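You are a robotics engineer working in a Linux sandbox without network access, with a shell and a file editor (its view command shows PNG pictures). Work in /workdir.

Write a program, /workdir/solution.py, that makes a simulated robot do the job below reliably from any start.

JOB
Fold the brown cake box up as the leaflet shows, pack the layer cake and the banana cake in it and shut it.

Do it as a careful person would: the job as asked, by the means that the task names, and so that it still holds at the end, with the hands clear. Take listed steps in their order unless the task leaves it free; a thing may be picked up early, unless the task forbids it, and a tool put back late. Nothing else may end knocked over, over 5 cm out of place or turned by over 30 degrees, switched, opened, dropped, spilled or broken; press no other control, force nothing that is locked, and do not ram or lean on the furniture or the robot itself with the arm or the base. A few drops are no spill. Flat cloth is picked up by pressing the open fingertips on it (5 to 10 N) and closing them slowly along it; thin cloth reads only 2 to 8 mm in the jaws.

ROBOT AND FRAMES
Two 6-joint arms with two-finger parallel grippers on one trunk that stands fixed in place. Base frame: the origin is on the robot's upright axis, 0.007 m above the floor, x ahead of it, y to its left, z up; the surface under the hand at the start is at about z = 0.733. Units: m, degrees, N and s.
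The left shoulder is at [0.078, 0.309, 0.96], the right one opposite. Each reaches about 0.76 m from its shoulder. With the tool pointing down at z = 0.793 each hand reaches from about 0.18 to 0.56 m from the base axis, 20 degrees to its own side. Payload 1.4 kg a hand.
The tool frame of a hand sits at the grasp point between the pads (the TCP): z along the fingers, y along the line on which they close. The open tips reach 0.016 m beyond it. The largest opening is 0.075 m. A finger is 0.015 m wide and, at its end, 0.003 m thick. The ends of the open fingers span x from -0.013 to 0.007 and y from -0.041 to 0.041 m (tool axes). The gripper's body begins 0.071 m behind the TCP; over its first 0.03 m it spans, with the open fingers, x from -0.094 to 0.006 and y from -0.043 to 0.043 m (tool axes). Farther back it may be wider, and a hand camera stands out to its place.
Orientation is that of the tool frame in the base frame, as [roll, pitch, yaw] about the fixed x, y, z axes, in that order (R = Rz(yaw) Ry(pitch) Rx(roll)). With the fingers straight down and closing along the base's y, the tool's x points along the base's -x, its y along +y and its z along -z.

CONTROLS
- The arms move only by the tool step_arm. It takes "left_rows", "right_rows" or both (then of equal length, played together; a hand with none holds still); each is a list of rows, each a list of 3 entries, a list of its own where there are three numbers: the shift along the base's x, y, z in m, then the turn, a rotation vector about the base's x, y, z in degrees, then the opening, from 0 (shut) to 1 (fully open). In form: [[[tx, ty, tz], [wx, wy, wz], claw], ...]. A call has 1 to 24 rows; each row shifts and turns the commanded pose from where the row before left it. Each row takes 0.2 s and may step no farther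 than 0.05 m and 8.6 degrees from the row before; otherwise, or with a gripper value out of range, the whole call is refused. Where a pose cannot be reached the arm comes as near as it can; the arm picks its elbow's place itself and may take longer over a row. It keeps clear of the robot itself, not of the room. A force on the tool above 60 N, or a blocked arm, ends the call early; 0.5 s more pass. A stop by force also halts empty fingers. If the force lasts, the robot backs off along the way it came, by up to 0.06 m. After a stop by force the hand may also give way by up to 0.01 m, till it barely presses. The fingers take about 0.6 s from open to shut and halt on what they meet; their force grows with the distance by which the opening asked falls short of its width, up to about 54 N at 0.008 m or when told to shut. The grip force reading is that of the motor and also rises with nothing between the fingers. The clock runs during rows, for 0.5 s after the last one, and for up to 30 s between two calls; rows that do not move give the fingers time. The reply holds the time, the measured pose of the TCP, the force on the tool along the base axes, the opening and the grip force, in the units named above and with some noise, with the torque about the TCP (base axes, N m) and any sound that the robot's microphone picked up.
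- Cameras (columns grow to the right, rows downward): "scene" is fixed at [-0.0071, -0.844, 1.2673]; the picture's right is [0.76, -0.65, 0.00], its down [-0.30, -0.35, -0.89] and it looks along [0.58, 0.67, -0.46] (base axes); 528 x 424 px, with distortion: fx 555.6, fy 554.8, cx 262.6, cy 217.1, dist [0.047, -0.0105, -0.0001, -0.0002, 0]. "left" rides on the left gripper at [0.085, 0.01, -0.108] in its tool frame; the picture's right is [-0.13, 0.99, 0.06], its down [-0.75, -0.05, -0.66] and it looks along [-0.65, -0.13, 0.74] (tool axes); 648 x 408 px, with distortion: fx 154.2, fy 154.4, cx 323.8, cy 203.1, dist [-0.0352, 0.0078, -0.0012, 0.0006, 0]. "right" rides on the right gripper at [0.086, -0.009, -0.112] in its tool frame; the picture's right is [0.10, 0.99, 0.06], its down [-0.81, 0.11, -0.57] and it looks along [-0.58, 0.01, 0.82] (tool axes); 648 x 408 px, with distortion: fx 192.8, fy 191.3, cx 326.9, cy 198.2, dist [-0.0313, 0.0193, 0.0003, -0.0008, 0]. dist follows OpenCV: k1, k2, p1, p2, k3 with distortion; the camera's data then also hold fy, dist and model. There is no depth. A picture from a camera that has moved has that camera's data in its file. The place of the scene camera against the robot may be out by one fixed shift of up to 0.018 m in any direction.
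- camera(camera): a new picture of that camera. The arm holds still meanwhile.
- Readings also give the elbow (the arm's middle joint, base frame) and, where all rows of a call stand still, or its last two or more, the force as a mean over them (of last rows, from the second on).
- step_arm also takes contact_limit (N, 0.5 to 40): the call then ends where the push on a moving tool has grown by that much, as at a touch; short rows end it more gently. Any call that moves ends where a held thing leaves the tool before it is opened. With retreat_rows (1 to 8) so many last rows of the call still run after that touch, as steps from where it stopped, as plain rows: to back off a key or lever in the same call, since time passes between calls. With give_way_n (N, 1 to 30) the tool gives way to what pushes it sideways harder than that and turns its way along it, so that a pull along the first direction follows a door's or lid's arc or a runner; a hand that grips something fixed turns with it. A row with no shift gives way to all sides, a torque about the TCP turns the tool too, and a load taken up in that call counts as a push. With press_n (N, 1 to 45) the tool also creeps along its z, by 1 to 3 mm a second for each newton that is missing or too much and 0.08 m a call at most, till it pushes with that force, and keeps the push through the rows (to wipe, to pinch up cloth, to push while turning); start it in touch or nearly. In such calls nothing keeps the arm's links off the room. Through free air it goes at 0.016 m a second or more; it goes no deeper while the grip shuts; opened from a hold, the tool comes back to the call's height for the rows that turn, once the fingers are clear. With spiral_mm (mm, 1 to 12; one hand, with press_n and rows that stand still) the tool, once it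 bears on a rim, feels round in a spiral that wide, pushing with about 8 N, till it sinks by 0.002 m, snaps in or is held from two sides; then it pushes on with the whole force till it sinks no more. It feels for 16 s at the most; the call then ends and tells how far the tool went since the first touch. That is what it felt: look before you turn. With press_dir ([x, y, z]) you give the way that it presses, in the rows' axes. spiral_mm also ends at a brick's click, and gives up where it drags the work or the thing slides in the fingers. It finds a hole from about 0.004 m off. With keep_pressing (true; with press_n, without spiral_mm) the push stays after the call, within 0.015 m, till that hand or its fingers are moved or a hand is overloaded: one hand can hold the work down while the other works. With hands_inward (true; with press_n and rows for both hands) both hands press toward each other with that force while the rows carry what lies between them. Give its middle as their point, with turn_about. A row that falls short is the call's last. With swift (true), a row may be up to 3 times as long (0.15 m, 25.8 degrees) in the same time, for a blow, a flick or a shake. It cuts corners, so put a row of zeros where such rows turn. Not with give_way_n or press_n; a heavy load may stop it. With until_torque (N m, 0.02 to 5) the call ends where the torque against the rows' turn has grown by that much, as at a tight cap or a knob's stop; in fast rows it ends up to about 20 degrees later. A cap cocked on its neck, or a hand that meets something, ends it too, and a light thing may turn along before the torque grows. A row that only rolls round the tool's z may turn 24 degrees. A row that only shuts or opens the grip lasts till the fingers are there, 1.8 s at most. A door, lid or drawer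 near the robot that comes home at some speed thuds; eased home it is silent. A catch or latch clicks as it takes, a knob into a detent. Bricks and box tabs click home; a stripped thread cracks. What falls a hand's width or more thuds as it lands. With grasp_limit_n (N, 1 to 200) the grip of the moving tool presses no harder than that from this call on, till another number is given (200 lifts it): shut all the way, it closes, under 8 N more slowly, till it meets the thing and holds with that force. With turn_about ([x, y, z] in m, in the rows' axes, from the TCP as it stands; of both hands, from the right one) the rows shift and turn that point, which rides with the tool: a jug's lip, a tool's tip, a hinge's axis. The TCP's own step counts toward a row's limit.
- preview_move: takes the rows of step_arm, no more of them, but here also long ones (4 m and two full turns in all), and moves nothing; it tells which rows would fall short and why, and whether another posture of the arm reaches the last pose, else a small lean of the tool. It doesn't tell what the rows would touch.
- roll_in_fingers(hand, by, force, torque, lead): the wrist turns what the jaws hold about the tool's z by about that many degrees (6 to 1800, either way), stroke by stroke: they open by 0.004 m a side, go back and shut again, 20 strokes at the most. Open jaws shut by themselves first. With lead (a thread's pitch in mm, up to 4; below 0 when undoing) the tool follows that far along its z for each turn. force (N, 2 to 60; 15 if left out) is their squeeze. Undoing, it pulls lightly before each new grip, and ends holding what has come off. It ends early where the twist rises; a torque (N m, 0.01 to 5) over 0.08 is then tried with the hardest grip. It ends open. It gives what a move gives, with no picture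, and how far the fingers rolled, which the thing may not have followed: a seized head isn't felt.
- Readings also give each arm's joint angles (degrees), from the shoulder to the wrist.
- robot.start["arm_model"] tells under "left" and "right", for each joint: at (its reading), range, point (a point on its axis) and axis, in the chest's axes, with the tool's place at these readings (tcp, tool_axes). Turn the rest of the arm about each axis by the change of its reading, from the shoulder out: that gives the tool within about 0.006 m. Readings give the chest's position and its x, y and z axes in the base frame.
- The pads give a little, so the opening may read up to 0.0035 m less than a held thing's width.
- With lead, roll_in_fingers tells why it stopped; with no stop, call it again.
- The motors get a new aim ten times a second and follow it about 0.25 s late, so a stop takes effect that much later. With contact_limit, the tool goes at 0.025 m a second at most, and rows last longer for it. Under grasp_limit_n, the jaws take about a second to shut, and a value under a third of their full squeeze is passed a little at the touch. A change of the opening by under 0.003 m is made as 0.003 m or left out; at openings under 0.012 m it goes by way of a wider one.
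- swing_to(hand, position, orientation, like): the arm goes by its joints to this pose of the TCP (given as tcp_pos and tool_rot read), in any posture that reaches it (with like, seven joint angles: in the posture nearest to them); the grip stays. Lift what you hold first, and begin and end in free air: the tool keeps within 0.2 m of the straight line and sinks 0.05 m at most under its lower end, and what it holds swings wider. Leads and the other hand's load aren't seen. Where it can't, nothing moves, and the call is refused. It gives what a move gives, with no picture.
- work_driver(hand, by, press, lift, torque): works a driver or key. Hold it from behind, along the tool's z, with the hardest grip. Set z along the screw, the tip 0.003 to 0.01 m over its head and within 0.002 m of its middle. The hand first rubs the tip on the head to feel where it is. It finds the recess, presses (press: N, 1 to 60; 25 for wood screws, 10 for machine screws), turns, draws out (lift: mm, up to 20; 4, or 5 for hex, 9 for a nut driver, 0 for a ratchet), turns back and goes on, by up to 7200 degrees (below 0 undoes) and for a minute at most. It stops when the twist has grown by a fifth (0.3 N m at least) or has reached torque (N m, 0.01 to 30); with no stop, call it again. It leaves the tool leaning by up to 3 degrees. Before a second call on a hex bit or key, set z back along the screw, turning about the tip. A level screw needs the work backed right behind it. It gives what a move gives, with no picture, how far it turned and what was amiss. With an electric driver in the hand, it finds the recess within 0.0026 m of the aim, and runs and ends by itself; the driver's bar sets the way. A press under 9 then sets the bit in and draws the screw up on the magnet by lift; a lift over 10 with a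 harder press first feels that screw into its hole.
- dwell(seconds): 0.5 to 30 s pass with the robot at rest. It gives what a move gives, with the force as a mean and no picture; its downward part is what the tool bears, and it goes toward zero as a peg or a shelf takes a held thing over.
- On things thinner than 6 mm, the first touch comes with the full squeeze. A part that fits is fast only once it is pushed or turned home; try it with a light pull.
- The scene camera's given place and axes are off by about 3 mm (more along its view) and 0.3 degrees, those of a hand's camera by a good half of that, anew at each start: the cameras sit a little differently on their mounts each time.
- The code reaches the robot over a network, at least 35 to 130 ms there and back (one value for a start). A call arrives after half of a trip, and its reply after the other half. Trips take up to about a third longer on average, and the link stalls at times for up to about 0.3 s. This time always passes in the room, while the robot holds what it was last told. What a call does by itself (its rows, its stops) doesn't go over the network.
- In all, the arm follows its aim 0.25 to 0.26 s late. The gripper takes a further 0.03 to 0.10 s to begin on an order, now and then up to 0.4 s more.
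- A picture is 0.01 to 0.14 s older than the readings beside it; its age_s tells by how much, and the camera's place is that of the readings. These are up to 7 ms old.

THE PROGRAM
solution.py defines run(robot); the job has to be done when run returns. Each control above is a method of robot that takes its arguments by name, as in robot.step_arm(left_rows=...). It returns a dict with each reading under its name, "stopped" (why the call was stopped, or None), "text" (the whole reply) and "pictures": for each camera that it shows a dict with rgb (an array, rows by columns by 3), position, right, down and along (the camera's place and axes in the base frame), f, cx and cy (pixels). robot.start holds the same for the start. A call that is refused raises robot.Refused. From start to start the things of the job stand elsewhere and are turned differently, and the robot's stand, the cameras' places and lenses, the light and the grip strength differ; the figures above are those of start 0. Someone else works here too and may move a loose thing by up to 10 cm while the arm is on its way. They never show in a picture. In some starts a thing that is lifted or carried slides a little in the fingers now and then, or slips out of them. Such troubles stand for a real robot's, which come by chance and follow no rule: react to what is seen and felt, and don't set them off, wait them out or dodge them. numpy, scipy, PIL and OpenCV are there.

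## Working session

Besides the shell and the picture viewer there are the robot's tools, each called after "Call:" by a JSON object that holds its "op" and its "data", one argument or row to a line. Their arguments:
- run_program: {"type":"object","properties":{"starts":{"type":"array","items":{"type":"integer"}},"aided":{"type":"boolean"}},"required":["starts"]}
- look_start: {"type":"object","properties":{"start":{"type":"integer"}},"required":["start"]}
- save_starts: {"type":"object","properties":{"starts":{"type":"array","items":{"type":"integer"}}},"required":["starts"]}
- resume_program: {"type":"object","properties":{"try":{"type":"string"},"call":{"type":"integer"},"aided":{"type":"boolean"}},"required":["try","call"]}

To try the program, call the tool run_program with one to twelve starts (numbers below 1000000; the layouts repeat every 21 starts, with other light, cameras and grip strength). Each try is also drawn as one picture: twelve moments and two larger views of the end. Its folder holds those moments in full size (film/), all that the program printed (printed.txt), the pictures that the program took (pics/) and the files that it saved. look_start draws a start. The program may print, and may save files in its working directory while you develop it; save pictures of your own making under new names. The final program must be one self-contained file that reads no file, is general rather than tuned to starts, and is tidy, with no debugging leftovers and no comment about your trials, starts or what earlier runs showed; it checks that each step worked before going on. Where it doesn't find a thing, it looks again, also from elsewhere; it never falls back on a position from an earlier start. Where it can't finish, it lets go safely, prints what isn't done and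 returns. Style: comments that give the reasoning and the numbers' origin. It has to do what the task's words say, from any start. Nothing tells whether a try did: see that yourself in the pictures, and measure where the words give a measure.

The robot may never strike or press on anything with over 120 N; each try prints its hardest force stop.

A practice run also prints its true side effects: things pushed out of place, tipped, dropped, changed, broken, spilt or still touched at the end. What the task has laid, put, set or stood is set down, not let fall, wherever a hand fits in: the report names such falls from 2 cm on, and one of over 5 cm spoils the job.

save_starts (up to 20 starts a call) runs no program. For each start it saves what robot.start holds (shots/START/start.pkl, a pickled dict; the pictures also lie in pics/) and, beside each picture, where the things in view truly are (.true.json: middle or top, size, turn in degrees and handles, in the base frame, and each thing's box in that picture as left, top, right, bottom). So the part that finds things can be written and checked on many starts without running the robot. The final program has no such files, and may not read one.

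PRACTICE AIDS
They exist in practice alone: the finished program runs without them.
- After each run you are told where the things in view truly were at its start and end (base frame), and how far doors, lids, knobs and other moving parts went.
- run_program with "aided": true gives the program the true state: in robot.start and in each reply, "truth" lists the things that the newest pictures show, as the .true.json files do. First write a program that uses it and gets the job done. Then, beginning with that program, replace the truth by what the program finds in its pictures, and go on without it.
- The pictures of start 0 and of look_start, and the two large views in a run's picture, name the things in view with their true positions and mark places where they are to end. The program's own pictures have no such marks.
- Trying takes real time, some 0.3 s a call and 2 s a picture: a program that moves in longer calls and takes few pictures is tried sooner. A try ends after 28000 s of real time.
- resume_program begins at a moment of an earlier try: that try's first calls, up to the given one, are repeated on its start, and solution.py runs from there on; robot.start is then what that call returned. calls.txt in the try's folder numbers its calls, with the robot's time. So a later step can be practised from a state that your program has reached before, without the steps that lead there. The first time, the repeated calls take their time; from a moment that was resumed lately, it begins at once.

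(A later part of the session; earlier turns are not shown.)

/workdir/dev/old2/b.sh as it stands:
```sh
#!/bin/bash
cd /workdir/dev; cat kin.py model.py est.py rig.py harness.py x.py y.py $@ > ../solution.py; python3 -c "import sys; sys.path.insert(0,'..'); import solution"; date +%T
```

```bash
cd /workdir; cat src/g_cakes.py src/h_lid.py src/i_run.py
```

```text
# ---------------------------------------------------------------- handling the cakes

def cake_grips(pitches, rolls=(0,), skews=(0,), offsets=(0,)):
    """Grips across a cake's width, in its frame, the plainest first. Leaning along the cake costs nothing but room;
    leaning across it (roll) holds only while the upper fingertip still meets its side, which is up to 20 degrees."""
    grips = []
    for pitch, roll, skew, offset, turn in itertools.product(pitches, rolls, skews, offsets, (0, 180)):
        G = placed(rot(EZ, turn + skew) @ rot(EX, roll) @ rot(EY, -pitch) @ DOWN, np.array([offset, 0, 11]))
        lowest = apply(G, np.vstack(hand_shapes(62) + [CAMERA_LUMP]))[:, 2].min()
        grips.append((abs(pitch - 3) + 4 * abs(roll) + 3 * abs(skew) + abs(offset), shift(0, 0, max(0, 6 - lowest)) @ G))
    return [G for _, G in sorted(grips, key=lambda grip: grip[0])]


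PLAIN_GRIPS = cake_grips(range(-10, 36, 5))  # with these the gripper's body clears the box's walls
FAR_GRIPS = cake_grips(range(-20, 51, 10), range(-20, 21, 10), (-12, 0, 12), (-30, 0, 30))


def first_grip(hand, grips, *frames, margin=3):
    """The first of the grips that the hand can make at all of these places of a cake, and just above them."""
    return next((G for G in grips if all(room(solve(hand.name, F @ G)) > -9 and hand.room(F @ G, shift(0, 0, 40) @ F @ G) > margin
                                         for F in frames)), None)


def distance_between(a, b):
    return norm(a[:, None] - b).min()


def in_the_way(cake):
    """Whether it lies where the box is to go, or the left hand, which lies almost flat 345 before the box's middle."""
    rim = cake.rim()[:, :2]
    return (rim < np.add(FRONT_SPOT, (115, 345))).all(1).any() or (rim < np.add(LID_SPOT, (120, 110))).all(1).any()


def survey(rig, names):
    """Finds these cakes on the table, looking from more places as needed. Gives the pictures."""
    views = []
    # The fingers hide what lies straight beyond them, so the hand looks sideways and has the far table beside them.
    for x, y, yaw in ((530, 150, -72), (540, 250, 92), (480, 30, -60), (520, 400, 78), (540, 270, -85), (400, 150, 0)):
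        point = np.array([x, y, 0.0])
        rig.left.overlook(point, rig.left.facing(point, yaw, -15), 220)
        views.append(rig.view("left"))
        if len(views) > 1:
            found = {name: find_cake(rig.belief, views, name, 0.8 - 0.05 * len(views)) for name in names}
            if all(found.values()):
                rig.cakes.update(found)
                return views
    raise Failed("the " + " and the ".join(name for name in names if not found[name]) + " cannot be found")


def bare_table(rig, views, cake):
    """The grid's cells that some picture shows as even grey, and those that this cake will leave free."""
    bare = np.zeros(GRID.shape[:2], bool)
    for view in views:
        light = np.log(view.rgb.sum(-1) + 24)
        uneven = cv2.morphologyEx(light, cv2.MORPH_GRADIENT, np.ones((3, 3))) > 0.12
        free = np.float32((norm(view.hue) < 0.12) & ~uneven) + cake.patch(view, inv(rig.belief.camera(view)), 25)
        bare |= np.multiply(*from_above(rig.belief, view, free, cake.numbers[2])) > 0.5
    return bare


def parking(rig, cake, bare):
    """A grip and a place for the cake: out of the way, on bare table, and easy to take it from."""
    hand, z, percent = rig.left, cake.numbers[2], cake.numbers[4]
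    frames = rig.belief.frames(rig.belief.x)
    others = np.vstack([other.rim(0) for other in rig.cakes.values() if other.name != cake.name]
                       + [apply(frames[name], RIMS[name]) for name in PANELS])
    spots = []
    for x, y, turn in itertools.product(range(580, 641, 10), range(100, 321, 15), (0, -20, 20)):
        spot = Cake(cake.name, x, y, z, bearing(*(x, y) - foot(hand.name)[:2]) + turn, percent + 12)
        if not in_the_way(spot) and (gap := distance_between(spot.rim(0), others)) > 25:
            cells = np.int32(np.round((np.vstack([spot.rim(0, m) for m in range(-20, 16, 5)])[:, :2] - GRID[0, 0, :2]) / CELL))
            # Low y keeps off the table's end, and leaves room beside it for the other cake.
            spots.append((3000 * (1 - bare[tuple(cells.T)].mean()) + 2 * x + y + abs(turn) - 3 * min(gap, 45), spot.frame))
    spots = [F for _, F in sorted(spots, key=lambda spot: spot[0]) if first_grip(hand, PLAIN_GRIPS[-6:-2], F, margin=3.5) is not None]
    for margin in (3, 1.5, 0):
        grips = [G for G in FAR_GRIPS if first_grip(hand, [G], cake.frame, margin=margin) is not None][:20]
        for F, turn in itertools.product(spots, (0, 180)):
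            if (G := first_grip(hand, grips, F @ pose(rot(EZ, turn)), margin=margin)) is not None:
                return G, F @ pose(rot(EZ, turn))
    return None, None


def carry_cake(rig, cake, grip, target, height):
    """Takes a cake and sets it down on a target. It goes low but for the last stretch, so that a slip does no harm."""
    hand, opening = rig.left, min(JAWS, cake.size[1] + 20)
    hand.travel(shift(0, 0, 36) @ cake.frame @ grip, JAWS)
    view = rig.view(hand.name)
    seen, quality = fit_cake(rig.belief, [view], cake, (4, 4, 0, 3, 0), in_box(rig, cake))
    change, sight = seen.numbers - cake.numbers, unit((cake.frame - rig.belief.camera(view))[:3, 3])
    if sight[2] > -0.7:  # a grazing view tells where the cake is, but not how far off
        change[:3] -= sight * (sight @ change[:3])
    if quality < 0.1 or norm(change) > 18:
        raise Upset
    seen = Cake(cake.name, *cake.numbers + change)
    hand.move(shift(0, 0, 36) @ seen.frame @ grip, opening)
    hand.settle(2)
    hand.move(seen.frame @ grip, speed=60)
    hand.move(gap=0, grasp_limit_n=3)  # the touch passes the limit a little, and cake dents at 7 N
    rig.dwell(0.5)
    if not -8 < hand.width - cake.size[1] < 12:
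        raise Upset
    hand.move(shift(0, 0, 12) @ hand.goal, speed=60)
    hand.travel(shift(0, 0, height) @ target @ grip, height=height + 8)
    hand.settle(2)
    if hand.width < cake.size[1] - 10:
        raise Upset
    hand.move(shift(0, 0, -4) @ target @ grip, speed=50)  # 4 too deep is a push of under 2 N
    hand.move(gap=hand.width + 12, grasp_limit_n=200)
    hand.move(shift(0, 0, 60) @ hand.goal, speed=80)
    rig.cakes[cake.name] = Cake(cake.name, *target[:3, 3], bearing(*target[:2, 0]), cake.numbers[4])


def put_aside(rig, cake, views):
    """Gives whether there was a place for the cake and a way to get it there."""
    grip, target = parking(rig, cake, bare_table(rig, views, cake))
    if grip is None:
        return False
    way = np.linspace(cake.frame[:3, 3], target[:3, 3], 20)
    free = all(distance_between(way, other.rim(0)) > 80 for other in rig.cakes.values() if other.name != cake.name)
    with attempt(rig.left):
        carry_cake(rig, cake, grip, target, 12 if free else 44)
    return True


def make_room(rig):
    """Moves the cakes that lie in the way of the folding, or too far off for a plain grip."""
    for _ in tries(7, "the cakes do not stay out of the way"):
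        views = survey(rig, CAKES)
        due = [cake for cake in rig.cakes.values() if in_the_way(cake) or first_grip(rig.left, PLAIN_GRIPS, cake.frame) is None]
        if not due:
            return rig.left.rest()
        # The farther one goes first, as it takes up the spare room. If there is none, the other cake has to move over.
        order = sorted(rig.cakes.values(), key=lambda cake: (cake not in due, -cake.numbers[0]))
        if not any(put_aside(rig, cake, views) for cake in order):
            raise Failed("the cakes cannot be put out of the way")


def in_box(rig, cake):
    return (np.abs(apply(inv(rig.belief.box), cake.frame[:3, 3])[:2]) < (HALF_U, HALF_V)).all()


def pack(rig, name, v):
    """Lays a cake across the box at v, and sees that it lies clear of where the wings and the flap go in."""
    hand = rig.left
    for _ in tries(6, f"the {name} does not get into the box"):
        rig.look(hand, 0, 30)
        target = rig.belief.box @ shift(0, v, CARD / 2)
        meant = Cake(name, *target[:3, 3], rig.belief.place[3], rig.cakes[name].numbers[4])
        cake, quality = fit_cake(rig.belief, rig.views[:1], meant, (10, 10, 0, 8, 0), True)
        if quality > 0 and in_box(rig, cake):
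            if (np.abs(apply(inv(target), cake.rim())[:, :2]) < (78, 34)).all():
                rig.cakes[name] = cake
                return
        else:
            views, cake = survey(rig, [name]), rig.cakes[name]
        plans = ((G, T) for G in PLAIN_GRIPS for T in (target, target @ pose(rot(EZ, 180))) if first_grip(hand, [G], cake.frame, T) is not None)
        if plan := next(plans, None):
            with attempt(hand):
                carry_cake(rig, cake, *plan, 12 if in_box(rig, cake) else 70)
        elif in_box(rig, cake) or not put_aside(rig, cake, views):
            raise Failed(f"the {name} is out of reach")


# ---------------------------------------------------------------- the lid

def hold_front(rig):
    """The left hand holds the front wall lightly, or the box would tip or slide when its lid is pushed."""
    rig.left.travel(rig.at((0.35, 0, -1), EY, (-25, 78, 32)), 30)
    rig.left.settle(2)
    rig.left.move(gap=7)


def from_behind(rig, tilt, point):
    """The right hand's pose with its shut fingers on a point, leaning back by `tilt`."""
    return rig.at((0.3, sind(tilt), -cosd(tilt)), EY, point)


def on_lid(rig, back, lid, r, gap=0):
    """The right hand's pose on the lid's outer face, r from its hinge."""
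    return from_behind(rig, np.interp(back, (60, 90), (58, 50)), outside("lid", -10, LID_V - r, 1.5 + gap, back=back, lid=lid))


def push_lid(rig, stations):
    """Leads the lid through stations of (back wall's angle, lid's angle, fingertip's distance from the hinge)."""
    for a, b in zip(stations, stations[1:]):
        rig.right.move([on_lid(rig, *between) for between in np.linspace(a, b, 3)[1:]], push=rig.right.needed(6), speed=100)
        if norm(rig.right.miss) > 25:
            raise Upset


def lift_by_flap(rig, flap):
    """Lifts the lid by its flap as far as the two arms leave room; it springs back to a gap that takes a finger."""
    hand = rig.right

    def grip(way, back, lid, flap):
        frame = rig.belief.box @ panel_frames(dict(back=back, lid=lid, flap=flap))["flap"]
        return frame @ placed(aim((0.35, 1, 0), way * EZ), np.array([0, FLAP_V - 22, 0]))

    stations = [(0, 0, flap), (0, 0, 100), (7, 5, 100), (12, 10, 100), (18, 17, 100), (25, 21, 100)]
    way = hand.way_round(lambda way: [grip(way, *station) for station in stations])
    hand.travel(grip(way, *stations[0]), 40)
    hand.move(gap=0)
    hand.move([grip(way, *station) for station in stations], speed=100)
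    rig.dwell(4)
    hand.move(grip(way, 12, 5, 75))
    hand.move(gap=50)
    hand.move(hand.goal @ shift(0, 0, -30))


# The back wall and the lid give alike at first; then the wall stands against the ears and the lid alone turns.
RISING = [(14, 11, 135), (25, 18, 135), (42, 15, 135), (60, 12, 135), (80, 12, 135), (90, 20, 135)]


def stand_back_wall(rig, back, lid):
    """Gets the right hand's fingers under the lid and pushes it up till the back wall stands."""
    hand = rig.right
    if back + lid < 20:
        hand.travel(from_behind(rig, 58, (-10, FLAP_V - 48, 25)), 0, 120)
        hand.move(from_behind(rig, 58, (-10, FLAP_V - 23, 6)))
        hand.settle(2)
        hand.move(from_behind(rig, 58, (-10, FLAP_V + 15, 6)), speed=80)
    else:
        hand.travel(shift(*-70 * rig.belief.box[:3, 1]) @ on_lid(rig, back, lid, 135), 0, 240)
        hand.move(on_lid(rig, back, lid, 135, 2), speed=100)
    push_lid(rig, [(back, lid, 135)] + [station for station in RISING[:-1] if station[0] > back + 5] + [(90, max(lid, 20), 135)])
    rig.dwell(4)


def raise_lid(rig):
    for _ in tries(5, "the lid does not come up"):
        folds = rig.belief.folds
        if folds["back"] > 30:
            return
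        with attempt(rig.right, rig.left):
            if rig.left.gap > 10:
                hold_front(rig)
            if outside("lid", 0, FLAP_V, **folds)[2] < 12:
                rig.belief.expect("back", 6, 5)
                rig.belief.expect("flap", None, 5)
                lift_by_flap(rig, folds["flap"])
                rig.look(rig.right, 0, -280)
                continue
            rig.belief.expect("back", 50, 20)
            rig.belief.expect("lid", 4, 5)
            stand_back_wall(rig, folds["back"], folds["lid"])
            rig.right.move([on_lid(rig, back, 5, 135) for back in (75, 60, 45)], push=NONE, speed=100)
            rig.right.move(shift(*-90 * rig.belief.box[:3, 1]) @ rig.right.goal)
            rig.left.move(gap=30)
        rig.look(rig.left, 0, 40)


def tuck_flap(rig, flap):
    """The left hand forks over the lid's corner, bends the flap in past square and leads it down behind the front wall."""
    left, right = rig.hands

    def fork(lid, flap, back_off=0):
        a, b = outside("lid", 10, FLAP_V + 42, 5, back=90, lid=lid), outside("flap", 10, FLAP_V - 30, back=90, lid=lid, flap=flap)
        return rig.at(np.cross(unit(b - a), EX) + 0.2 * EX, b - a, (a + b) / 2) @ shift(0, 0, -back_off), norm(b - a)

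    left.move(before_front(rig, 140, 50))
    left.move(before_front(rig, 140, 130))
    left.move(*fork(58, flap, 25))
    left.settle(3)
    left.move(fork(58, flap)[0], speed=50)
    # The left hand now pushes the box backward, so the right one leaves the lid and backs the box instead.
    right.move([on_lid(rig, 90, 60, 70, 30), on_lid(rig, 90, 60, -20, 35), from_behind(rig, 50, (10, -110, 40))], push=NONE)
    right.move(from_behind(rig, 50, (10, -84, 40)), speed=50)
    for station in ((57, 80), (56, 95), (55, 110), (55, 118), (55, 118), (62, 116), (68, 114), (73, 112), (77, 108), (80, 104)):
        T, gap = fork(*station)
        right.move(push=right.needed(8))
        left.contact = fingertip(1, gap)
        left.move(T, gap, left.needed(8), speed=50)
    right.move(push=NONE)
    left.move(fork(79, 100, 30)[0], JAWS, NONE, speed=50)


def before_front(rig, v, z):
    return rig.at((0.2, -1, -0.7), EY, (-10, v, z))


def press_home(rig):
    def on_top(lid, gap=0):
        return rig.at((0.2, -sind(20), -cosd(20)), EY, outside("lid", 0, FLAP_V + 30, gap, back=90, lid=lid))

    hand = rig.left
    hand.contact = TIP
    hand.move(on_top(78, 55), 0)
    hand.move(on_top(78))
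    for lid in (86, 90, 90, 91):
        hand.move(on_top(lid), push=hand.needed(6), speed=50)
    rig.dwell(6)
    hand.move(on_top(90, 110), push=NONE)


def shut(rig):
    left, right = rig.hands
    for _ in tries(4, "the lid does not stay shut"):
        folds = rig.look(left, 0, 40 if rig.belief.folds["lid"] < 30 else 170)
        if folds["back"] + folds["lid"] > 176:
            return
        for name, sigma in (("back", 8), ("lid", 20), ("flap", 20)):
            rig.belief.expect(name, 90, sigma)
        with attempt(left, right):
            if folds["lid"] < 30:
                hold_front(rig)
                stand_back_wall(rig, folds["back"], folds["lid"])
                left.move(gap=30)
                left.move(shift(0, 0, 35) @ left.goal)
                left.move([shift(*50 * rig.belief.box[:3, 1]) @ left.goal, before_front(rig, 120, 45)])
            else:
                left.travel(before_front(rig, 150, 45), 30)
            left.move(before_front(rig, 85, 42), speed=60)
            if folds["lid"] >= 30:
                stand_back_wall(rig, folds["back"], folds["lid"])
            push_lid(rig, [(90, max(folds["lid"], lid), r) for lid, r in ((20, 135), (33, 110), (48, 85), (60, 85))])
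            tuck_flap(rig, folds["flap"])
            press_home(rig)
            right.move(from_behind(rig, 50, (10, -200, 60)))


# ---------------------------------------------------------------- the job

# The folds follow the leaflet's order. The cakes lie side by side with a finger's room between them and the walls.
STEPS = [
    ("find the box", find_box),
    ("make room for folding", make_room),
    ("fold up the sides", fold_sides),
    ("fold in the ears", fold_ears),
    ("roll and lock the front wall", fold_front),
    ("fold the wings and the flap", fold_wings_and_flap),
    ("raise the back wall and the lid", raise_lid),
    ("pack the layer cake", lambda rig: pack(rig, "layer cake", -36)),
    ("pack the banana cake", lambda rig: pack(rig, "banana cake", 24)),
    ("shut the box", shut),
]


def run(robot):
    rig, left_to_do = Rig(robot), list(STEPS)
    try:
        while left_to_do:
            left_to_do[0][1](rig)
            left_to_do.pop(0)
        print("The box is folded, packed and shut.")
    except (Failed, robot.Refused) as why:
        print(f"Stopped, because {why}. Not done:", ", ".join(name for name, _ in left_to_do))
        for hand in rig.hands:
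            with suppress(Failed, robot.Refused):
                hand.let_go()
    for hand in rig.hands:
        with suppress(Failed, robot.Refused):
            hand.rest(240 if left_to_do else CLEAR)
```

```bash
cd /workdir; cat src/a_geometry.py src/b_arms.py src/c_blank.py; cat dev/b.sh; ls dev
```

```text
"""Folds the cake box, packs the layer cake and the banana cake in it and shuts it.

The blank is the measuring rod: fitting its outline to pictures gives the errors of the arms and cameras, and from
then on the box's place and the angle of every crease. Each step is planned from that state and checked against it.

Units are mm, degrees, N and s. The box's frame has its origin in the middle of the base's card, u pointing away from
the robot ("near" to "far"), v from the back wall to the front wall, and z up.
"""
import itertools
import re
from contextlib import contextmanager, suppress

import cv2
import numpy as np
from scipy.spatial.transform import Rotation

EX, EY, EZ = np.eye(3)
NONE = np.zeros(3)


class Failed(Exception):
    """A step did not work, and the program has no further way of mending it."""


# ---------------------------------------------------------------- geometry

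def sind(degrees):
    return np.sin(np.radians(degrees))


def cosd(degrees):
    return np.cos(np.radians(degrees))


def bearing(x, y):
    return np.degrees(np.arctan2(y, x))


def norm(v):
    return np.linalg.norm(v, axis=-1)


def unit(v):
    v = np.asarray(v, float)
    return v / (norm(v)[..., None] + 1e-12)


def rot(axis, degrees):
    return cv2.Rodrigues(unit(axis) * np.radians(degrees))[0]


def turn_between(A, B):
    """The rotation vector that takes pose A's axes to pose B's."""
    return np.degrees(Rotation.from_matrix(B[:3, :3] @ A[:3, :3].T).as_rotvec())


def pose(R, p=NONE):
    T = np.eye(4)
    T[:3, :3], T[:3, 3] = R, p
    return T


def shift(x, y, z):
    return pose(np.eye(3), (x, y, z))


def twist(x):
    """A small move from three shifts and three turns."""
    return pose(cv2.Rodrigues(np.radians(x[3:6]))[0], x[:3])


def lying(x, y, z, yaw):
    return pose(rot(EZ, yaw), (x, y, z))


def inv(T):
    return pose(T[:3, :3].T, -T[:3, :3].T @ T[:3, 3])


def apply(T, points):
    return np.asarray(points, float) @ T[:3, :3].T + T[:3, 3]


def blend(A, B, t):
    w = turn_between(A, B)
    return pose(rot(w, t * norm(w)) @ A[:3, :3], A[:3, 3] + t * (B[:3, 3] - A[:3, 3]))


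def corners(xs, ys, zs):
    return np.array([(x, y, z) for x in xs for y in ys for z in zs], float)


def climb(score, x, steps, finest):
    """Maximises a score by trying each number up and down, halving the steps down to `finest`."""
    x, steps, best = np.array(x, float), np.array(steps, float), score(x)
    for _ in range(40):
        before = best
        for i in np.flatnonzero(steps >= finest):
            for way in (1, -1):
                y = x.copy()
                y[i] += way * steps[i]
                if (value := score(y)) > best:
                    x, best = y, value
                    break
        if best == before:
            steps /= 2
    return x


# ---------------------------------------------------------------- the arms

# Link lengths and joint ranges are those of robot.start["arm_model"], the ranges less 2 degrees.
SIDE = {"left": 1, "right": -1}
SHOULDER_OUT, UPPER, FORE, FORE_UP, WRIST = 20, 264, 245, 60, 74
TOOL = np.array([44, 0, 166.3])
LOW = np.array([-148.0, -88, 14, -88, -88, -118])
HIGH = np.array([148.0, 118, 175, 88, 88, 118])
TIP = np.array([0, 0, 16.0])  # the fingers' ends in the tool's frame
JAWS = 75.0
DOWN = np.diag([-1.0, 1, -1])


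def foot(hand):
    return np.array([60.0, 300 * SIDE[hand], 960])


def read_joints(hand, reply):
    """The six real joints among the seven readings, with the mirroring of the right arm undone."""
    q, s = reply[hand + "_joint angles"], -SIDE[hand]
    return np.array([s * q[0], q[1], q[3], q[4], s * (q[5] - 90), s * q[6]])


def read_pose(hand, reply):
    R = Rotation.from_euler("xyz", reply[hand + "_tool_rot"], degrees=True).as_matrix()
    return pose(R, 1000 * np.array(reply[hand + "_tcp_pos"]))


def chain(hand, q):
    """The tool's pose, and a point and the direction of each joint's axis."""
    R1 = rot(EZ, q[0])
    R2 = R1 @ rot(EY, q[1])
    R3 = R2 @ rot(EY, q[2])
    R4 = R3 @ rot(EY, q[3])
    R5 = R4 @ rot(EX, q[4])
    R6 = R5 @ rot(EZ, q[5])
    p1 = foot(hand)
    p2 = p1 + R1[:, 0] * SHOULDER_OUT
    p3 = p2 + R2[:, 2] * UPPER
    p4 = p3 + R3[:, 2] * FORE - R3[:, 0] * FORE_UP
    p5 = p4 + R4[:, 2] * WRIST
    axes = np.array([EZ, R1[:, 1], R1[:, 1], R1[:, 1], R4[:, 0], R5[:, 2]])
    return pose(R6, p5 + R6 @ TOOL), np.array([p1, p2, p3, p4, p5, p5]), axes


def solve(hand, T):
    """The joint angles for a tool pose, with the elbow up and the wrist unflipped."""
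    R = T[:3, :3]
    w = T[:3, 3] - R @ TOOL - foot(hand)
    q1 = bearing(w[0], w[1])
    M = rot(EZ, -q1) @ R
    pitch = bearing(M[2, 2], M[0, 2]) % 360
    r = np.hypot(w[0], w[1]) - SHOULDER_OUT - WRIST * sind(pitch)
    z = w[2] - WRIST * cosd(pitch)
    fore = np.hypot(FORE, FORE_UP)
    bend = np.degrees(np.arccos(np.clip((r * r + z * z - UPPER ** 2 - fore ** 2) / (2 * UPPER * fore), -1, 1)))
    q2 = bearing(z, r) - bearing(UPPER + fore * cosd(bend), fore * sind(bend))
    q3 = bend + bearing(FORE, FORE_UP)
    return np.array([q1, q2, q3, pitch - q2 - q3, -np.degrees(np.arcsin(np.clip(M[1, 2], -1, 1))), bearing(M[1, 1], M[1, 0])])


def room(q):
    """Degrees left to the nearest joint stop. A nearly straight elbow counts as one: under 50 degrees, which is
    a room of 3, the hand can be 10 mm short of its reading."""
    return min((q - LOW).min(), (HIGH - q).min(), (q[2] - 25) / 9)


def aim(z, y):
    """Tool axes with the fingers along z, closing as nearly along y as that allows."""
    z = unit(z)
    y = unit(y - np.dot(y, z) * z)
    return np.column_stack([np.cross(y, z), y, z])


def placed(R, point, at=TIP):
    """The tool pose that puts the tool's point `at` on `point`."""
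    return pose(R, point - R @ at)


def fingertip(way, gap, up=0):
    """The inner face of one finger (way +1 or -1 along the tool's y), `up` from its end."""
    return TIP + (0, way * gap / 2, -up)


def hand_shapes(gap):
    """The gripper as convex lumps in the tool's frame: the task's figures, and the taper that the hand's camera shows."""
    finger = np.vstack([corners((-7, 6), (0, 3), [16]), corners([-45], (0, 10), [-28]), corners((-94, 7), (0, 20), (-52, -71))])
    fingers = [(finger + (0, gap / 2, 0)) * (1, way, 1) for way in (1, -1)]
    return fingers + [corners((-94, 8), (-45, 45), (-60, -90)), corners((-75, -13), (-30, 30), (-90, -200))]


CAMERA_LUMP = np.vstack([corners((72, 104), (-24, 24), (-100, -136)), corners([-20], (-6, 6), (-112, -128))])


def arm_shapes(hand, q):
    """The links as convex lumps in the base frame."""
    _, (_, shoulder, elbow, wrist, knuckle, _), axes = chain(hand, q)
    up = -FORE_UP * (rot(EZ, q[0]) @ rot(EY, q[1] + q[2]))[:, 0]
    ball = unit(corners(*[(-1, 0, 1)] * 3))
    links = [(shoulder, elbow, 50), (elbow, elbow + up, 52), (elbow + up, wrist, 38), (wrist, knuckle, 58)]
    return [np.vstack([a + radius * ball, b + radius * ball]) for a, b, radius in links]


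# ---------------------------------------------------------------- the blank

CARD = 3.0
# Where the creases lie on the blank, as measured on pictures of it.
HALF_U, HALF_V, WALL = 91.4, 81.5, 53.0
EAR_V, TOP_V, INNER_V, FLAP_V, WING_U = 78.3, 134.5, 141.3, -287.2, 87.0
LID_V = -TOP_V


def build_blank():
    """Each panel as (parent, a point of its crease, the crease's axis, outline), lying flat. Folding up is positive."""
    def both(*half):
        return [*half] + [(-u, v) for u, v in reversed(half)]
    panels = {
        "base": (None, (0, 0), EX, both((HALF_U, -HALF_V), (HALF_U, HALF_V))),
        "front": ("base", (0, HALF_V), EX, both((92.7, HALF_V), (92.7, TOP_V))),
        "top": ("front", (0, TOP_V), EX, both((89.3, TOP_V), (89.3, INNER_V))),
        "inner": ("top", (0, INNER_V), EX, both((89, INNER_V), (86.3, 193.2), (67.5, 193.2), (66, 196), (35.5, 196), (34, 193.2))),
        "back": ("base", (0, -HALF_V), -EX, both((92.7, LID_V), (92.7, -HALF_V))),
        "lid": ("back", (0, LID_V), -EX, both((WING_U, FLAP_V), (WING_U, LID_V))),
        "flap": ("lid", (0, FLAP_V), -EX, both((71, -333), (83, FLAP_V))),
    }
    side = [(HALF_U, -EAR_V), (144.8, -EAR_V), (144.8, EAR_V), (HALF_U, EAR_V)]
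    ear = [(95, EAR_V), (142.5, EAR_V), (142.5, 119), (133.3, 139.3), (95, 139.3)]
    wing = [(WING_U, -283), (132.2, -264.5), (132.2, -191.5), (120.5, -168.5), (105.5, -150.5), (WING_U, -139.7)]
    for s, end in ((-1, "near "), (1, "far ")):
        panels[end + "side"] = ("base", (s * HALF_U, 0), -s * EY, [(s * u, v) for u, v in side][::s])
        panels[end + "front ear"] = (end + "side", (0, EAR_V), EX, [(s * u, v) for u, v in ear][::s])
        panels[end + "back ear"] = (end + "side", (0, -EAR_V), -EX, [(s * u, -v) for u, v in ear][::-s])
        panels[end + "wing"] = ("lid", (s * WING_U, 0), -s * EY, [(s * u, v) for u, v in wing][::s])
    return {name: (parent, np.array([*at, 0]), axis, np.array([(u, v, 0) for u, v in outline]))
            for name, (parent, at, axis, outline) in panels.items()}


def edge_marks(outline, spacing=5):
    """Points along an anticlockwise outline, and the outward direction at each."""
    points, outward = [], []
    for a, b in zip(outline, np.roll(outline, -1, 0)):
        n = int(norm(b - a) / spacing)
        points += [a + (b - a) * (i + 0.5) / n for i in range(n)]
        outward += [np.cross(unit(b - a), EZ)] * n
    return np.array(points), np.array(outward)


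def finer(outline, spacing=30):
    """The outline with enough corners added to follow a wide lens's distortion."""
    return np.vstack([np.linspace(a, b, 1 + int(norm(b - a) / spacing), endpoint=False)
                      for a, b in zip(outline, np.roll(outline, -1, 0))])


PANELS = build_blank()
CREASES = list(PANELS)[1:]
MARKS = {name: edge_marks(panel[3]) for name, panel in PANELS.items()}
RIMS = {name: finer(panel[3]) for name, panel in PANELS.items()}


def panel_frames(angles):
    """For each panel, the move from its flat place to its folded one, in the box's frame."""
    frames = {"base": np.eye(4)}
    for name in CREASES:
        parent, at, axis, _ = PANELS[name]
        R = rot(axis, angles.get(name, 0.0))
        frames[name] = frames[parent] @ pose(R, at - R @ at)
    return frames


def outside(name, u, v, gap=0, **angles):
    """Where the blank's point (u, v) of a panel gets to when folded, taken `gap` off the box's outer face."""
    return apply(panel_frames(angles)[name], (u, v, -CARD / 2 - gap))
#!/bin/bash
# b.sh [final | extra files]: builds solution.py, with the development harness unless "final"
cd /workdir/dev; if [ "$1" = final ]; then cat ../src/[a-y]_*.py; else cat ../src/[a-y]_*.py harness.py $@; fi > ../solution.py; python3 -c "import sys; sys.path.insert(0,'..'); import solution"; date +%T
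b.sh
ck.py
ckpt.py
common.py
ed.py
harness.py
ld.py
lg.py
mock.py
mont.py
n.sh
old
old2
ov.py
ov2.py
pic.py
s.py
t_cake.py
t_cal.py
t_col.py
t_err.py
t_find.py
t_grasp.py
t_shape.py
t_sig.py
t_survey.py
t_top.py
t_track.py
t_x.py
tab.py
top.py
tr.py
trb.py
x.py
```

```bash
cd /workdir; cat src/d_vision.py; sed -n 68,76p src/f_fold.py
```

```text
# ---------------------------------------------------------------- seeing the box

# Colours are log(red/green) and log(blue/green), counted from the grey table's, which takes out light and colour cast.
BROWN = np.array([0.14, -0.20])
# How far across the model's outline each round of a fit looks (px). An uncalibrated hand is off by up to 25 px.
NARROW, WIDE = (8, 6, 4, 3, 3), (25, 25, 16, 10, 6, 4, 3, 3)
# A picture's own slack in degrees a joint: small for the camera that the work goes by, larger for those that only help.
STEADY, LOOSE = 0.15, 0.4
FITS = 0.62  # the share of the outline that a fit must find; a wrong fit can match about half


def sample(image, px):
    px = px.astype(np.float32)
    return cv2.remap(image, px[..., 0], px[..., 1], cv2.INTER_LINEAR, borderMode=cv2.BORDER_REPLICATE)


def grow(mask, pixels):
    return cv2.dilate(mask, np.ones((2 * pixels + 1,) * 2, np.uint8))


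def likeness(hue, colour):
    """0 to 1: whether a hue lies in the colour's direction from grey, and at least half as far. Shade deepens it."""
    along = hue @ colour / (colour @ colour)
    across = hue @ (colour[1], -colour[0]) / (colour @ colour)
    return (np.clip(0.5 + (along - 0.55) / 0.3, 0, 1) / (1 + (across / (0.2 + 0.3 * np.abs(along))) ** 6)).astype(np.float32)


class View:
    """One picture, with its lens and the robot's readings at that moment."""

    def __init__(self, name, picture, reply):
        self.name, self.lens, self.reply = name, picture, reply
        self.q = {hand: read_joints(hand, reply) for hand in SIDE}
        U, _, V = np.linalg.svd(np.column_stack([picture["right"], picture["down"], picture["along"]]))
        self.read = pose(U @ V, 1000 * np.array(picture["position"]))
        self.rgb = cv2.GaussianBlur(np.asarray(picture["rgb"], np.float32), (0, 0), 0.7)
        self.shape = self.rgb.shape[:2]
        self.hue = np.log((self.rgb[..., [0, 2]] + 8) / (self.rgb[..., [1]] + 8))
        self.slack = np.zeros(6)
        self.clear = self.card = self.votes = None

    def project(self, P):
        """Pixels of points in the camera's frame."""
        lens = self.lens
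        z = np.maximum(P[..., 2], 2.0)
        x, y = P[..., 0] / z, P[..., 1] / z
        k1, k2, p1, p2, k3 = lens.get("dist", np.zeros(5))
        # The lens's polynomial holds only as far out as the picture's corners.
        r2 = np.minimum(x * x + y * y, 1.2 * (lens["cx"] ** 2 + lens["cy"] ** 2) / lens["f"] ** 2)
        g = 1 + r2 * (k1 + r2 * (k2 + r2 * k3)) + 2 * np.clip(p1 * y + p2 * x, -0.01, 0.01)
        return np.stack([lens["cx"] + lens["f"] * (x * g + p2 * r2), lens["cy"] + lens.get("fy", lens["f"]) * (y * g + p1 * r2)], -1)

    def shows(self, P):
        """Which points in the camera's frame are in the picture and not behind the robot."""
        return (norm(P[..., :2]) < 2.3 * (P[..., 2] - 10)) & (sample(self.clear, np.atleast_3d(self.project(P).T).T) > 0.99).reshape(P.shape[:-1])

    def paint(self, outlines, scale=1.0, convex=False):
        """The mask that these outlines, in the camera's frame, cover."""
        mask = np.zeros([int(n * scale) for n in self.shape], np.uint8)
        px = np.int32(16 * ((self.project(np.vstack(outlines)) + 0.5) * scale - 0.5))
        for part in np.split(px, np.cumsum([len(outline) for outline in outlines])[:-1]):
            if len(part) > 2:
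                cv2.fillPoly(mask, [cv2.convexHull(part) if convex else part], 1, shift=4)
        return mask

    def balance(self, region, percent=60):
        """Counts hues from the table's, taken as the least brown part of a region."""
        hue = self.hue[(region > 0) & (self.clear > 0)]
        if len(hue) > 50:
            warmth = hue[:, 0] - hue[:, 1]
            self.hue = self.hue - np.median(hue[warmth <= np.percentile(warmth, percent)], 0)
        clipped = self.rgb[..., 0] > 248  # where red is overexposed, blue alone has to tell brown from grey
        self.hue[clipped, 0] = np.maximum(self.hue[clipped, 0], self.hue[clipped, 1] * BROWN[0] / BROWN[1])

    def mark_card(self, region):
        """Marks the card, learning its shade in this picture from the brown pixels of a region."""
        hue = self.hue[(region > 0) & (self.clear > 0)]
        hue = hue[likeness(hue, 0.7 * BROWN) > 0.5]
        shade = np.median(hue, 0) if len(hue) > 200 else BROWN
        self.card = likeness(self.hue, shade * min(1, 0.27 / norm(shade)))
        # Light from the card makes deep shadows brown. They cannot be told from its underside, so both are left out.
        light = self.rgb.sum(-1)
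        gloom = np.uint8((self.card > 0.5) & (light < 0.4 * np.average(light, weights=self.card * region + 1e-9)))
        self.clear *= 1 - grow(cv2.morphologyEx(gloom, cv2.MORPH_OPEN, np.ones((2, 2))), 1)
        self.votes = cv2.resize((2 * self.card - 1) * self.clear, (self.shape[1] // 2, self.shape[0] // 2), interpolation=cv2.INTER_AREA)


class Belief:
    """A Kalman filter over the errors of the arms and cameras, the box's place and the angles of its creases.

    Each arm has six joint offsets, a move of its foot, a move of its camera and four sags that go with the posture.
    Each picture may besides be off by a little slack of its own, for what that model leaves out.
    """
    ARM = {"left": slice(0, 22), "right": slice(22, 44)}
    SCENE, PLACE, FOLDS = slice(44, 50), slice(50, 54), slice(54, 54 + len(CREASES))
    # The task's figures: joints of 2 to 6 degrees in all, camera mounts of 2 to 3 mm, a scene shift of up to 18 mm.
    SIGMA = np.array(2 * ([2, 2, 2, 2.5, 2.5, 2.5] + [5, 5, 5, 1, 1, 1] + [2, 2, 3.5, 0.2, 0.2, 0.2] + [0.5, 0.5, 0.7, 0.4])
                     + [10, 10, 10, 0.3, 0.3, 0.3] + [20, 20, 12, 3] + [0.01] * len(CREASES))

    def __init__(self, x=0 * SIGMA, cov=np.diag(SIGMA ** 2)):
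        self.x, self.cov = x.copy(), cov.copy()

    @property
    def place(self):
        """The box's x, y, z and yaw."""
        return self.x[self.PLACE]

    @property
    def box(self):
        return lying(*self.place)

    @property
    def folds(self):
        return dict(zip(CREASES, self.x[self.FOLDS]))

    def doubt(self, i, sigma):
        self.cov[i], self.cov[:, i] = 0, 0
        self.cov[i, i] = sigma ** 2

    def expect(self, crease, angle, sigma):
        """Tells the filter what a crease should now measure; an angle of None leaves it as it was."""
        i = self.FOLDS.start + CREASES.index(crease)
        self.x[i] = self.x[i] if angle is None else angle
        self.doubt(i, sigma)

    def jostled(self, sigma):
        """This belief, given that the box may have slid by about so much."""
        belief = Belief(self.x, self.cov)
        for i, s in ((0, sigma), (1, sigma), (3, sigma / 3)):
            belief.doubt(self.PLACE.start + i, s)
        return belief

    def freeze(self):
        """Ends the calibration, so that no later misfit can spoil it."""
        for i in (*range(self.PLACE.start), self.PLACE.start + 2):
            self.doubt(i, 1e-3)

    def correction(self, hand, q, x=None, slack=0.0):
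        """The move from where the hand is read to where it is."""
        e = (self.x if x is None else x)[self.ARM[hand]]
        lean = sind([q[1], q[1] + q[2], q[1] + q[2] + q[3], q[4]])
        at = shift(*foot(hand))
        bent = chain(hand, q + e[:6] + np.r_[0, e[18:] * lean, 0] + slack)[0]
        return at @ twist(e[6:12]) @ inv(at) @ bent @ inv(chain(hand, q)[0])

    def camera(self, view, x=None, slack=None):
        x = self.x if x is None else x
        slack = view.slack if slack is None else slack
        if view.name == "scene":
            return view.read @ twist(x[self.SCENE] + slack * [8, 8, 8, 0.3, 0.3, 0.3])
        return self.correction(view.name, view.q[view.name], x, slack) @ view.read @ twist(x[self.ARM[view.name]][12:18])

    def camera_slopes(self, view):
        """How points in the camera's frame shift and turn with each state and with the picture's slack."""
        n = len(self.x)
        part = self.ARM.get(view.name, self.SCENE)
        C, slopes = self.camera(view), np.zeros((6, n + 6))
        for i in [*range(part.start, part.stop), *range(n, n + 6)]:
            y = np.r_[self.x, view.slack]
            y[i] += 0.01
            D = inv(self.camera(view, y[:n], y[n:])) @ C
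            slopes[:, i] = np.r_[D[:3, 3], D[2, 1], D[0, 2], D[1, 0]] / 0.01
        return slopes

    def frames(self, x):
        B = lying(*x[self.PLACE])
        return {name: B @ F for name, F in panel_frames(dict(zip(CREASES, x[self.FOLDS]))).items()}

    @staticmethod
    def silhouette(view, T, frames, scale=1.0, faces=(0,)):
        return view.paint([apply(T @ frames[name], RIMS[name] + z * EZ) for name in PANELS for z in faces], scale)

    def mask_robot(self, view):
        T, lumps = inv(self.camera(view)), []
        for hand in SIDE:
            to_camera = T @ self.correction(hand, view.q[hand])
            shapes = hand_shapes(1000 * view.reply[hand + "_grip_width"]) + [CAMERA_LUMP] * (hand != view.name)
            lumps += [apply(to_camera @ read_pose(hand, view.reply), shape) for shape in shapes]
            if hand != view.name:
                lumps += [apply(to_camera, shape) for shape in arm_shapes(hand, view.q[hand])]
        hidden = view.paint([lump[lump[:, 2] > 25] for lump in lumps], convex=True)
        hidden[[0, -1]], hidden[:, [0, -1]] = 1, 1
        view.clear = np.float32(1 - grow(hidden, 3))

    def prepare(self, view):
        view.slack = np.zeros(6)
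        self.mask_robot(view)
        box = self.silhouette(view, inv(self.camera(view)), self.frames(self.x))
        view.balance(grow(box, 40) - grow(box, 8))
        view.mark_card(box)
        return view

    def search(self, views):
        """A rough fit: moves whatever is doubtful about the box until its silhouette covers the most card."""
        cameras = [inv(self.camera(view)) for view in views]
        sigma = np.sqrt(np.diag(self.cov))

        def score(x):
            frames = self.frames(x)
            votes = sum((view.votes * self.silhouette(view, T, frames, 0.5)).sum() for view, T in zip(views, cameras))
            return votes - 8 * (((x - self.x) / sigma) ** 2).sum()

        x, steps = self.x.copy(), np.where(sigma > 2.5, sigma, 0)
        steps[:self.PLACE.start], steps[self.PLACE.start + 2] = 0, 0
        for i in range(self.FOLDS.start, self.FOLDS.stop):
            if sigma[i] >= 15:
                x[i] = max(range(0, 121, 6), key=lambda angle: score(np.r_[x[:i], angle, x[i + 1:]]))
                steps[i] = 12
        return climb(score, x, steps, 0.8)

    def outline(self, view, T, frames):
        """The model's edge points that border on the background: panel, place, pixel and outward normal of each."""
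        eye, parts = inv(T)[:3, 3], []
        for k, (name, F) in enumerate(frames.items()):
            P, out = apply(F, MARKS[name][0]), MARKS[name][1] @ F[:3, :3].T
            # A cut edge is bright enough to count as card only where it faces up; else the visible face's end shows.
            lit = (((eye - P) * out).sum(1) > 0) & (out[:, 2] > 0.3)
            face = np.sign((eye - P) @ F[:3, 2]) * np.where(lit, -1, 1)
            parts.append((np.full(len(P), k), P + np.outer(face * CARD / 2, F[:3, 2]), out, np.cross(F[:3, 2], out)))
        panel, P, out, along = (np.concatenate(part) for part in zip(*parts))
        px = view.project(apply(T, P))
        normal = unit(view.project(apply(T, P + along)) - px) @ [[0, -1], [1, 0]]
        spread = (normal * (view.project(apply(T, P + out)) - px)).sum(1)
        normal *= np.sign(spread)[:, None]
        beyond = px[:, None] + np.array([2.2, 3.5, 6])[:, None] * normal[:, None]
        covered = sample(self.silhouette(view, T, frames, faces=(-CARD / 2, CARD / 2)), beyond).any(1)
        end_on = np.abs((unit(eye - P) * along).sum(1)) > 0.93
        keep = view.shows(apply(T, P)) & ~covered & ~end_on & (np.abs(spread) > 0.08)
        return panel[keep], P[keep], px[keep], normal[keep]

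    def edges(self, view, slopes, x, reach):
        """Looks across the model's outline for the card's edge. Gives the misses (px), their slopes and the number sought."""
        C, frames = self.camera(view, x), self.frames(x)
        panel, P, px, normal = self.outline(view, inv(C), frames)
        if len(P) == 0:
            return np.zeros(0), np.zeros((0, len(x) + 6)), 0
        offsets = np.arange(-reach - 3, reach + 3.1, 0.5)
        lines = px[:, None] + offsets[:, None] * normal[:, None]
        card, colour = sample(view.card, lines), sample(view.rgb, lines)
        step = card[:, 1:-11] * (1 - card[:, 11:-1]) * sample(view.clear, lines)[:, 6:-6]
        contrast = norm(colour[:, 5:-7] - colour[:, 7:-5])
        i = np.arange(len(P))
        j = np.clip((step * contrast ** (0.3 if reach > 6 else 1)).argmax(1), 1, step.shape[1] - 2)
        a, b, c = contrast[i, j - 1], contrast[i, j], contrast[i, j + 1]
        miss = offsets[6 + j] + 0.5 * np.clip(0.5 * (a - c) / np.minimum(a - 2 * b + c, -1e-3), -1, 1)

        seen = apply(inv(C), P)
        G = np.stack([((view.project(seen + 0.01 * e) - px) * normal).sum(1) / 0.01 for e in np.eye(3)], 1)
        J = np.hstack([G, np.cross(seen, G)]) @ slopes
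        G = G @ C[:3, :3].T
        J[:, self.PLACE] = np.c_[G, np.radians(np.cross(P - x[self.PLACE][:3], G)[:, 2])]
        for k, name in enumerate(frames):
            while name != "base":
                parent, at, axis, _ = PANELS[name]
                lever = np.cross(frames[name][:3, :3] @ axis, P[panel == k] - apply(frames[name], at))
                J[panel == k, self.FOLDS.start + CREASES.index(name)] = np.radians((lever * G[panel == k]).sum(1))
                name = parent
        found = step[i, j] > 0.3
        against_brown = ~found & (card.min(1) > 0.3)  # there no edge can be told, so these count less
        return miss[found], J[found], len(P) - 0.6 * against_brown.sum()

    def fitted(self, views, reaches=NARROW):
        """The belief that these pictures lead to, and for each the share of the outline that was found in place."""
        n, x = len(self.x), self.search([self.prepare(view) for view in views])
        slopes = [self.camera_slopes(view) for view in views]
        prior = np.diag(np.r_[np.zeros(n), np.repeat([STEADY] + [LOOSE] * (len(views) - 1), 6) ** -2.0])
        prior[:n, :n] = np.linalg.inv(self.cov)
        y = np.r_[x - self.x, np.zeros(6 * len(views))]
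        for reach in reaches:
            misses, rows, sought = zip(*[self.edges(view, slope, x, reach) for view, slope in zip(views, slopes)])
            J = np.vstack([np.c_[row[:, :n], np.kron(own, row[:, n:])] for row, own in zip(rows, np.eye(len(views)))])
            r = np.concatenate(misses) + J @ y
            for turn in range(6):  # wrong edges are weighed down step by step
                weight = (1 + ((r - J @ y) / max(0.8, reach / (1.5 + turn))) ** 2) ** -2 / max(1.0, reach / 4) ** 2
                information = J.T @ (J * weight[:, None]) + prior
                y = np.linalg.solve(information, J.T @ (weight * r))
            x = self.x + y[:n]
            for view, slack in zip(views, y[n:].reshape(-1, 6)):
                view.slack = slack
        hits = np.split(np.abs(r - J @ y) < 1.8, np.cumsum([len(miss) for miss in misses])[:-1])
        return Belief(x, np.linalg.inv(information)[:n, :n]), [hit.sum() / max(count, 50) for hit, count in zip(hits, sought)]


# The part of the table that the arms can reach, as a grid for views from above. The task gives the height, to 1 cm.
CELL, TABLE_Z = 5, 737.0
GRID = np.mgrid[100:850:CELL, -750:650:CELL, 0:1][..., 0].transpose(1, 2, 0).astype(float)
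TABLE_MIDDLE = finer(corners((380, 680), (-550, 330), [TABLE_Z])[[0, 1, 3, 2]])


def from_above(belief, view, image, z):
    """An image of the view laid onto the grid at height z, and where the view sees the grid."""
    P = apply(inv(belief.camera(view)), GRID + z * EZ)
    return sample(image, view.project(P)), view.shows(P)


def slide(votes, outlines, ring, allowed):
    """Slides and turns a flat shape over a map of votes. Gives the best distinct places as (score, x, y, yaw)."""
    half, found = int(max(norm(outline).max() for outline in outlines) / CELL) + ring + 1, []
    for yaw in range(-180, 180, 4):
        stencil = np.zeros((2 * half + 1,) * 2, np.uint8)
        for outline in outlines:
            cv2.fillPoly(stencil, [np.int32(16 * ((outline @ rot(EZ, yaw).T)[:, 1::-1] / CELL + half))], 1, shift=4)
        kernel = np.float32(2.0 * stencil - grow(stencil, ring)) / stencil.sum()
        match = np.where(allowed, cv2.filter2D(np.float32(votes), -1, kernel, borderType=cv2.BORDER_CONSTANT), -np.inf)
        found.append((match.max(), *GRID[np.unravel_index(match.argmax(), match.shape)][:2], yaw))
    best = []
    for place in sorted(found, reverse=True):
        if all(np.abs(np.subtract(place, other)[1:] / (30, 30, 10)).max() > 1 for other in best):
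            best.append(place)
    return best[:4]


def find_blank(views):
    """A rough first belief, from pictures of the flat blank; None if no two cameras agree on it."""
    votes, belief = 0, Belief()
    for view in views:
        belief.mask_robot(view)
        region = view.paint([apply(inv(belief.camera(view)), TABLE_MIDDLE)])
        view.balance(region, 35)
        view.mark_card(region)
        card, seen = from_above(belief, view, view.card, TABLE_Z)
        votes = votes + (2 * card - 1) * seen * (2 if view.name == "scene" else 1)
    best, most = None, 1.4
    for _, x, y, yaw in slide(votes, list(RIMS.values()), 5, (np.abs(GRID[..., :2] - (480, -50)) < (170, 420)).all(-1)):
        belief, total = Belief(), 0
        belief.place[:] = x, y, TABLE_Z, yaw
        for view in views:
            fit, (share,) = belief.fitted([view], WIDE)
            if share > FITS:
                belief, total = fit, total + share
        if total > most:
            best, most = Belief(belief.x), total
    return best


# ---------------------------------------------------------------- seeing the cakes

CAKES = ("layer cake", "banana cake")
CAKE_SIZE = np.array([124, 46, 31.5])  # of both, as measured on pictures; the fit allows for some percent more or less


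class Cake:
    """A cake as a block that lies at x, y, z (its underside) and yaw."""

    def __init__(self, name, x, y, z, yaw, percent=100):
        self.name, self.numbers = name, np.array([x, y, z, yaw, percent], float)
        self.frame, self.size = lying(x, y, z, yaw), CAKE_SIZE * percent / 100

    def rim(self, level=1, margin=0):
        """Its outline in the base frame, at the underside (0) or the top (1)."""
        x, y = self.size[:2] / 2 + margin
        return apply(self.frame, finer(corners((-x, x), (-y, y), [level * self.size[2]])[[0, 1, 3, 2]]))

    def patch(self, view, T, margin=0, boxed=False):
        """The pixels by which it is known: its top, and the banana cake's brown sides too unless they are seen against card."""
        levels = (0.9, 1) if boxed or self.name == "layer cake" else (0.1, 1)
        return view.paint([apply(T, np.vstack([self.rim(level, margin) for level in levels]))], convex=True)


def cake_votes(name, view, boxed=False):
    """1 where a pixel has the cake's colour, -1 where it has the ground's. The line is drawn at a third of its depth of hue."""
    red, blue = view.hue[..., 0], view.hue[..., 1]
    if boxed and name == "banana cake":  # only its crust, about a third of its top, is redder than card
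        crust = cv2.GaussianBlur(np.float32(red + 0.7 * blue), (0, 0), 1)
        return np.float32((7 * np.clip((crust - 0.03) / 0.05, 0, 1) - 1) * view.clear)
    depth = np.minimum(-red - 0.09, -red - blue - 0.12) if name == "layer cake" else np.minimum(red - blue - 0.18, red)
    return np.float32(np.clip(depth / 0.04, -1, 1) * view.clear)


def fit_cake(belief, views, cake, steps=(10, 10, 0, 8, 3), boxed=False):
    """The cake moved to where the pictures show it, and how well it stands out there (up to 1)."""
    cameras, votes = [inv(belief.camera(view)) for view in views], []
    for view, T in zip(views, cameras):
        belief.mask_robot(view)
        box = belief.silhouette(view, T, belief.frames(belief.x))
        view.clear *= box if boxed else 1 - grow(box, 2)
        view.balance(cake.patch(view, T, 50) - cake.patch(view, T, 15), 100)
        votes.append(cake_votes(cake.name, view, boxed))

    def total(images, numbers, margin=0):
        patches = [Cake(cake.name, *numbers).patch(view, T, margin, boxed) for view, T in zip(views, cameras)]
        return sum(image[patch > 0].sum() for image, patch in zip(images, patches))

    found = climb(lambda numbers: total(votes, numbers) * (1 - ((numbers[4] - 100) / 30) ** 2), cake.numbers, steps, 0.4)
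    clear = [view.clear for view in views]
    inside = total(votes, found) / max(total(clear, found), 150)
    around = (total(votes, found, 12) - total(votes, found)) / max(total(clear, found, 12) - total(clear, found), 100)
    return Cake(cake.name, *found), min(inside, -around)


def find_cake(belief, views, name, least):
    """The cake on the table, from pictures that overlook it; None if they don't show all of it."""
    table, votes = belief.place[2] - CARD / 2, 0
    for view in views:
        T = inv(belief.camera(view))
        belief.mask_robot(view)
        view.clear *= 1 - grow(belief.silhouette(view, T, belief.frames(belief.x)), 2)
        view.balance(view.paint([apply(T, TABLE_MIDDLE)]), 100)
        votes = votes + np.multiply(*from_above(belief, view, cake_votes(name, view), table + CAKE_SIZE[2]))
    places = slide(votes, [Cake(name, 0, 0, 0, 0).rim()], 3, (np.abs(GRID[..., :2] - (550, 100)) < (250, 500)).all(-1))
    cake, quality = max((fit_cake(belief, views, Cake(name, x, y, table, yaw)) for _, x, y, yaw in places), key=lambda fit: fit[1])
    shown = np.any([view.shows(apply(inv(belief.camera(view)), cake.rim())) for view in views], 0)
    return cake if quality > least and shown.mean() > 0.9 else None
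        R = aim((sind(tilt), 0, -cosd(tilt)), (way or self.way) * EX)
        return self.rig.belief.box @ self.frame @ placed(R, np.array([out, 0, z]), at)

    def inner(self, tilt, out, z, gap):
        return self.pose(tilt, out, z, fingertip(-self.way, gap))

    def outer(self, tilt, out, z, gap, up=0):
        return self.pose(tilt, out, z, fingertip(self.way, gap, up))
```

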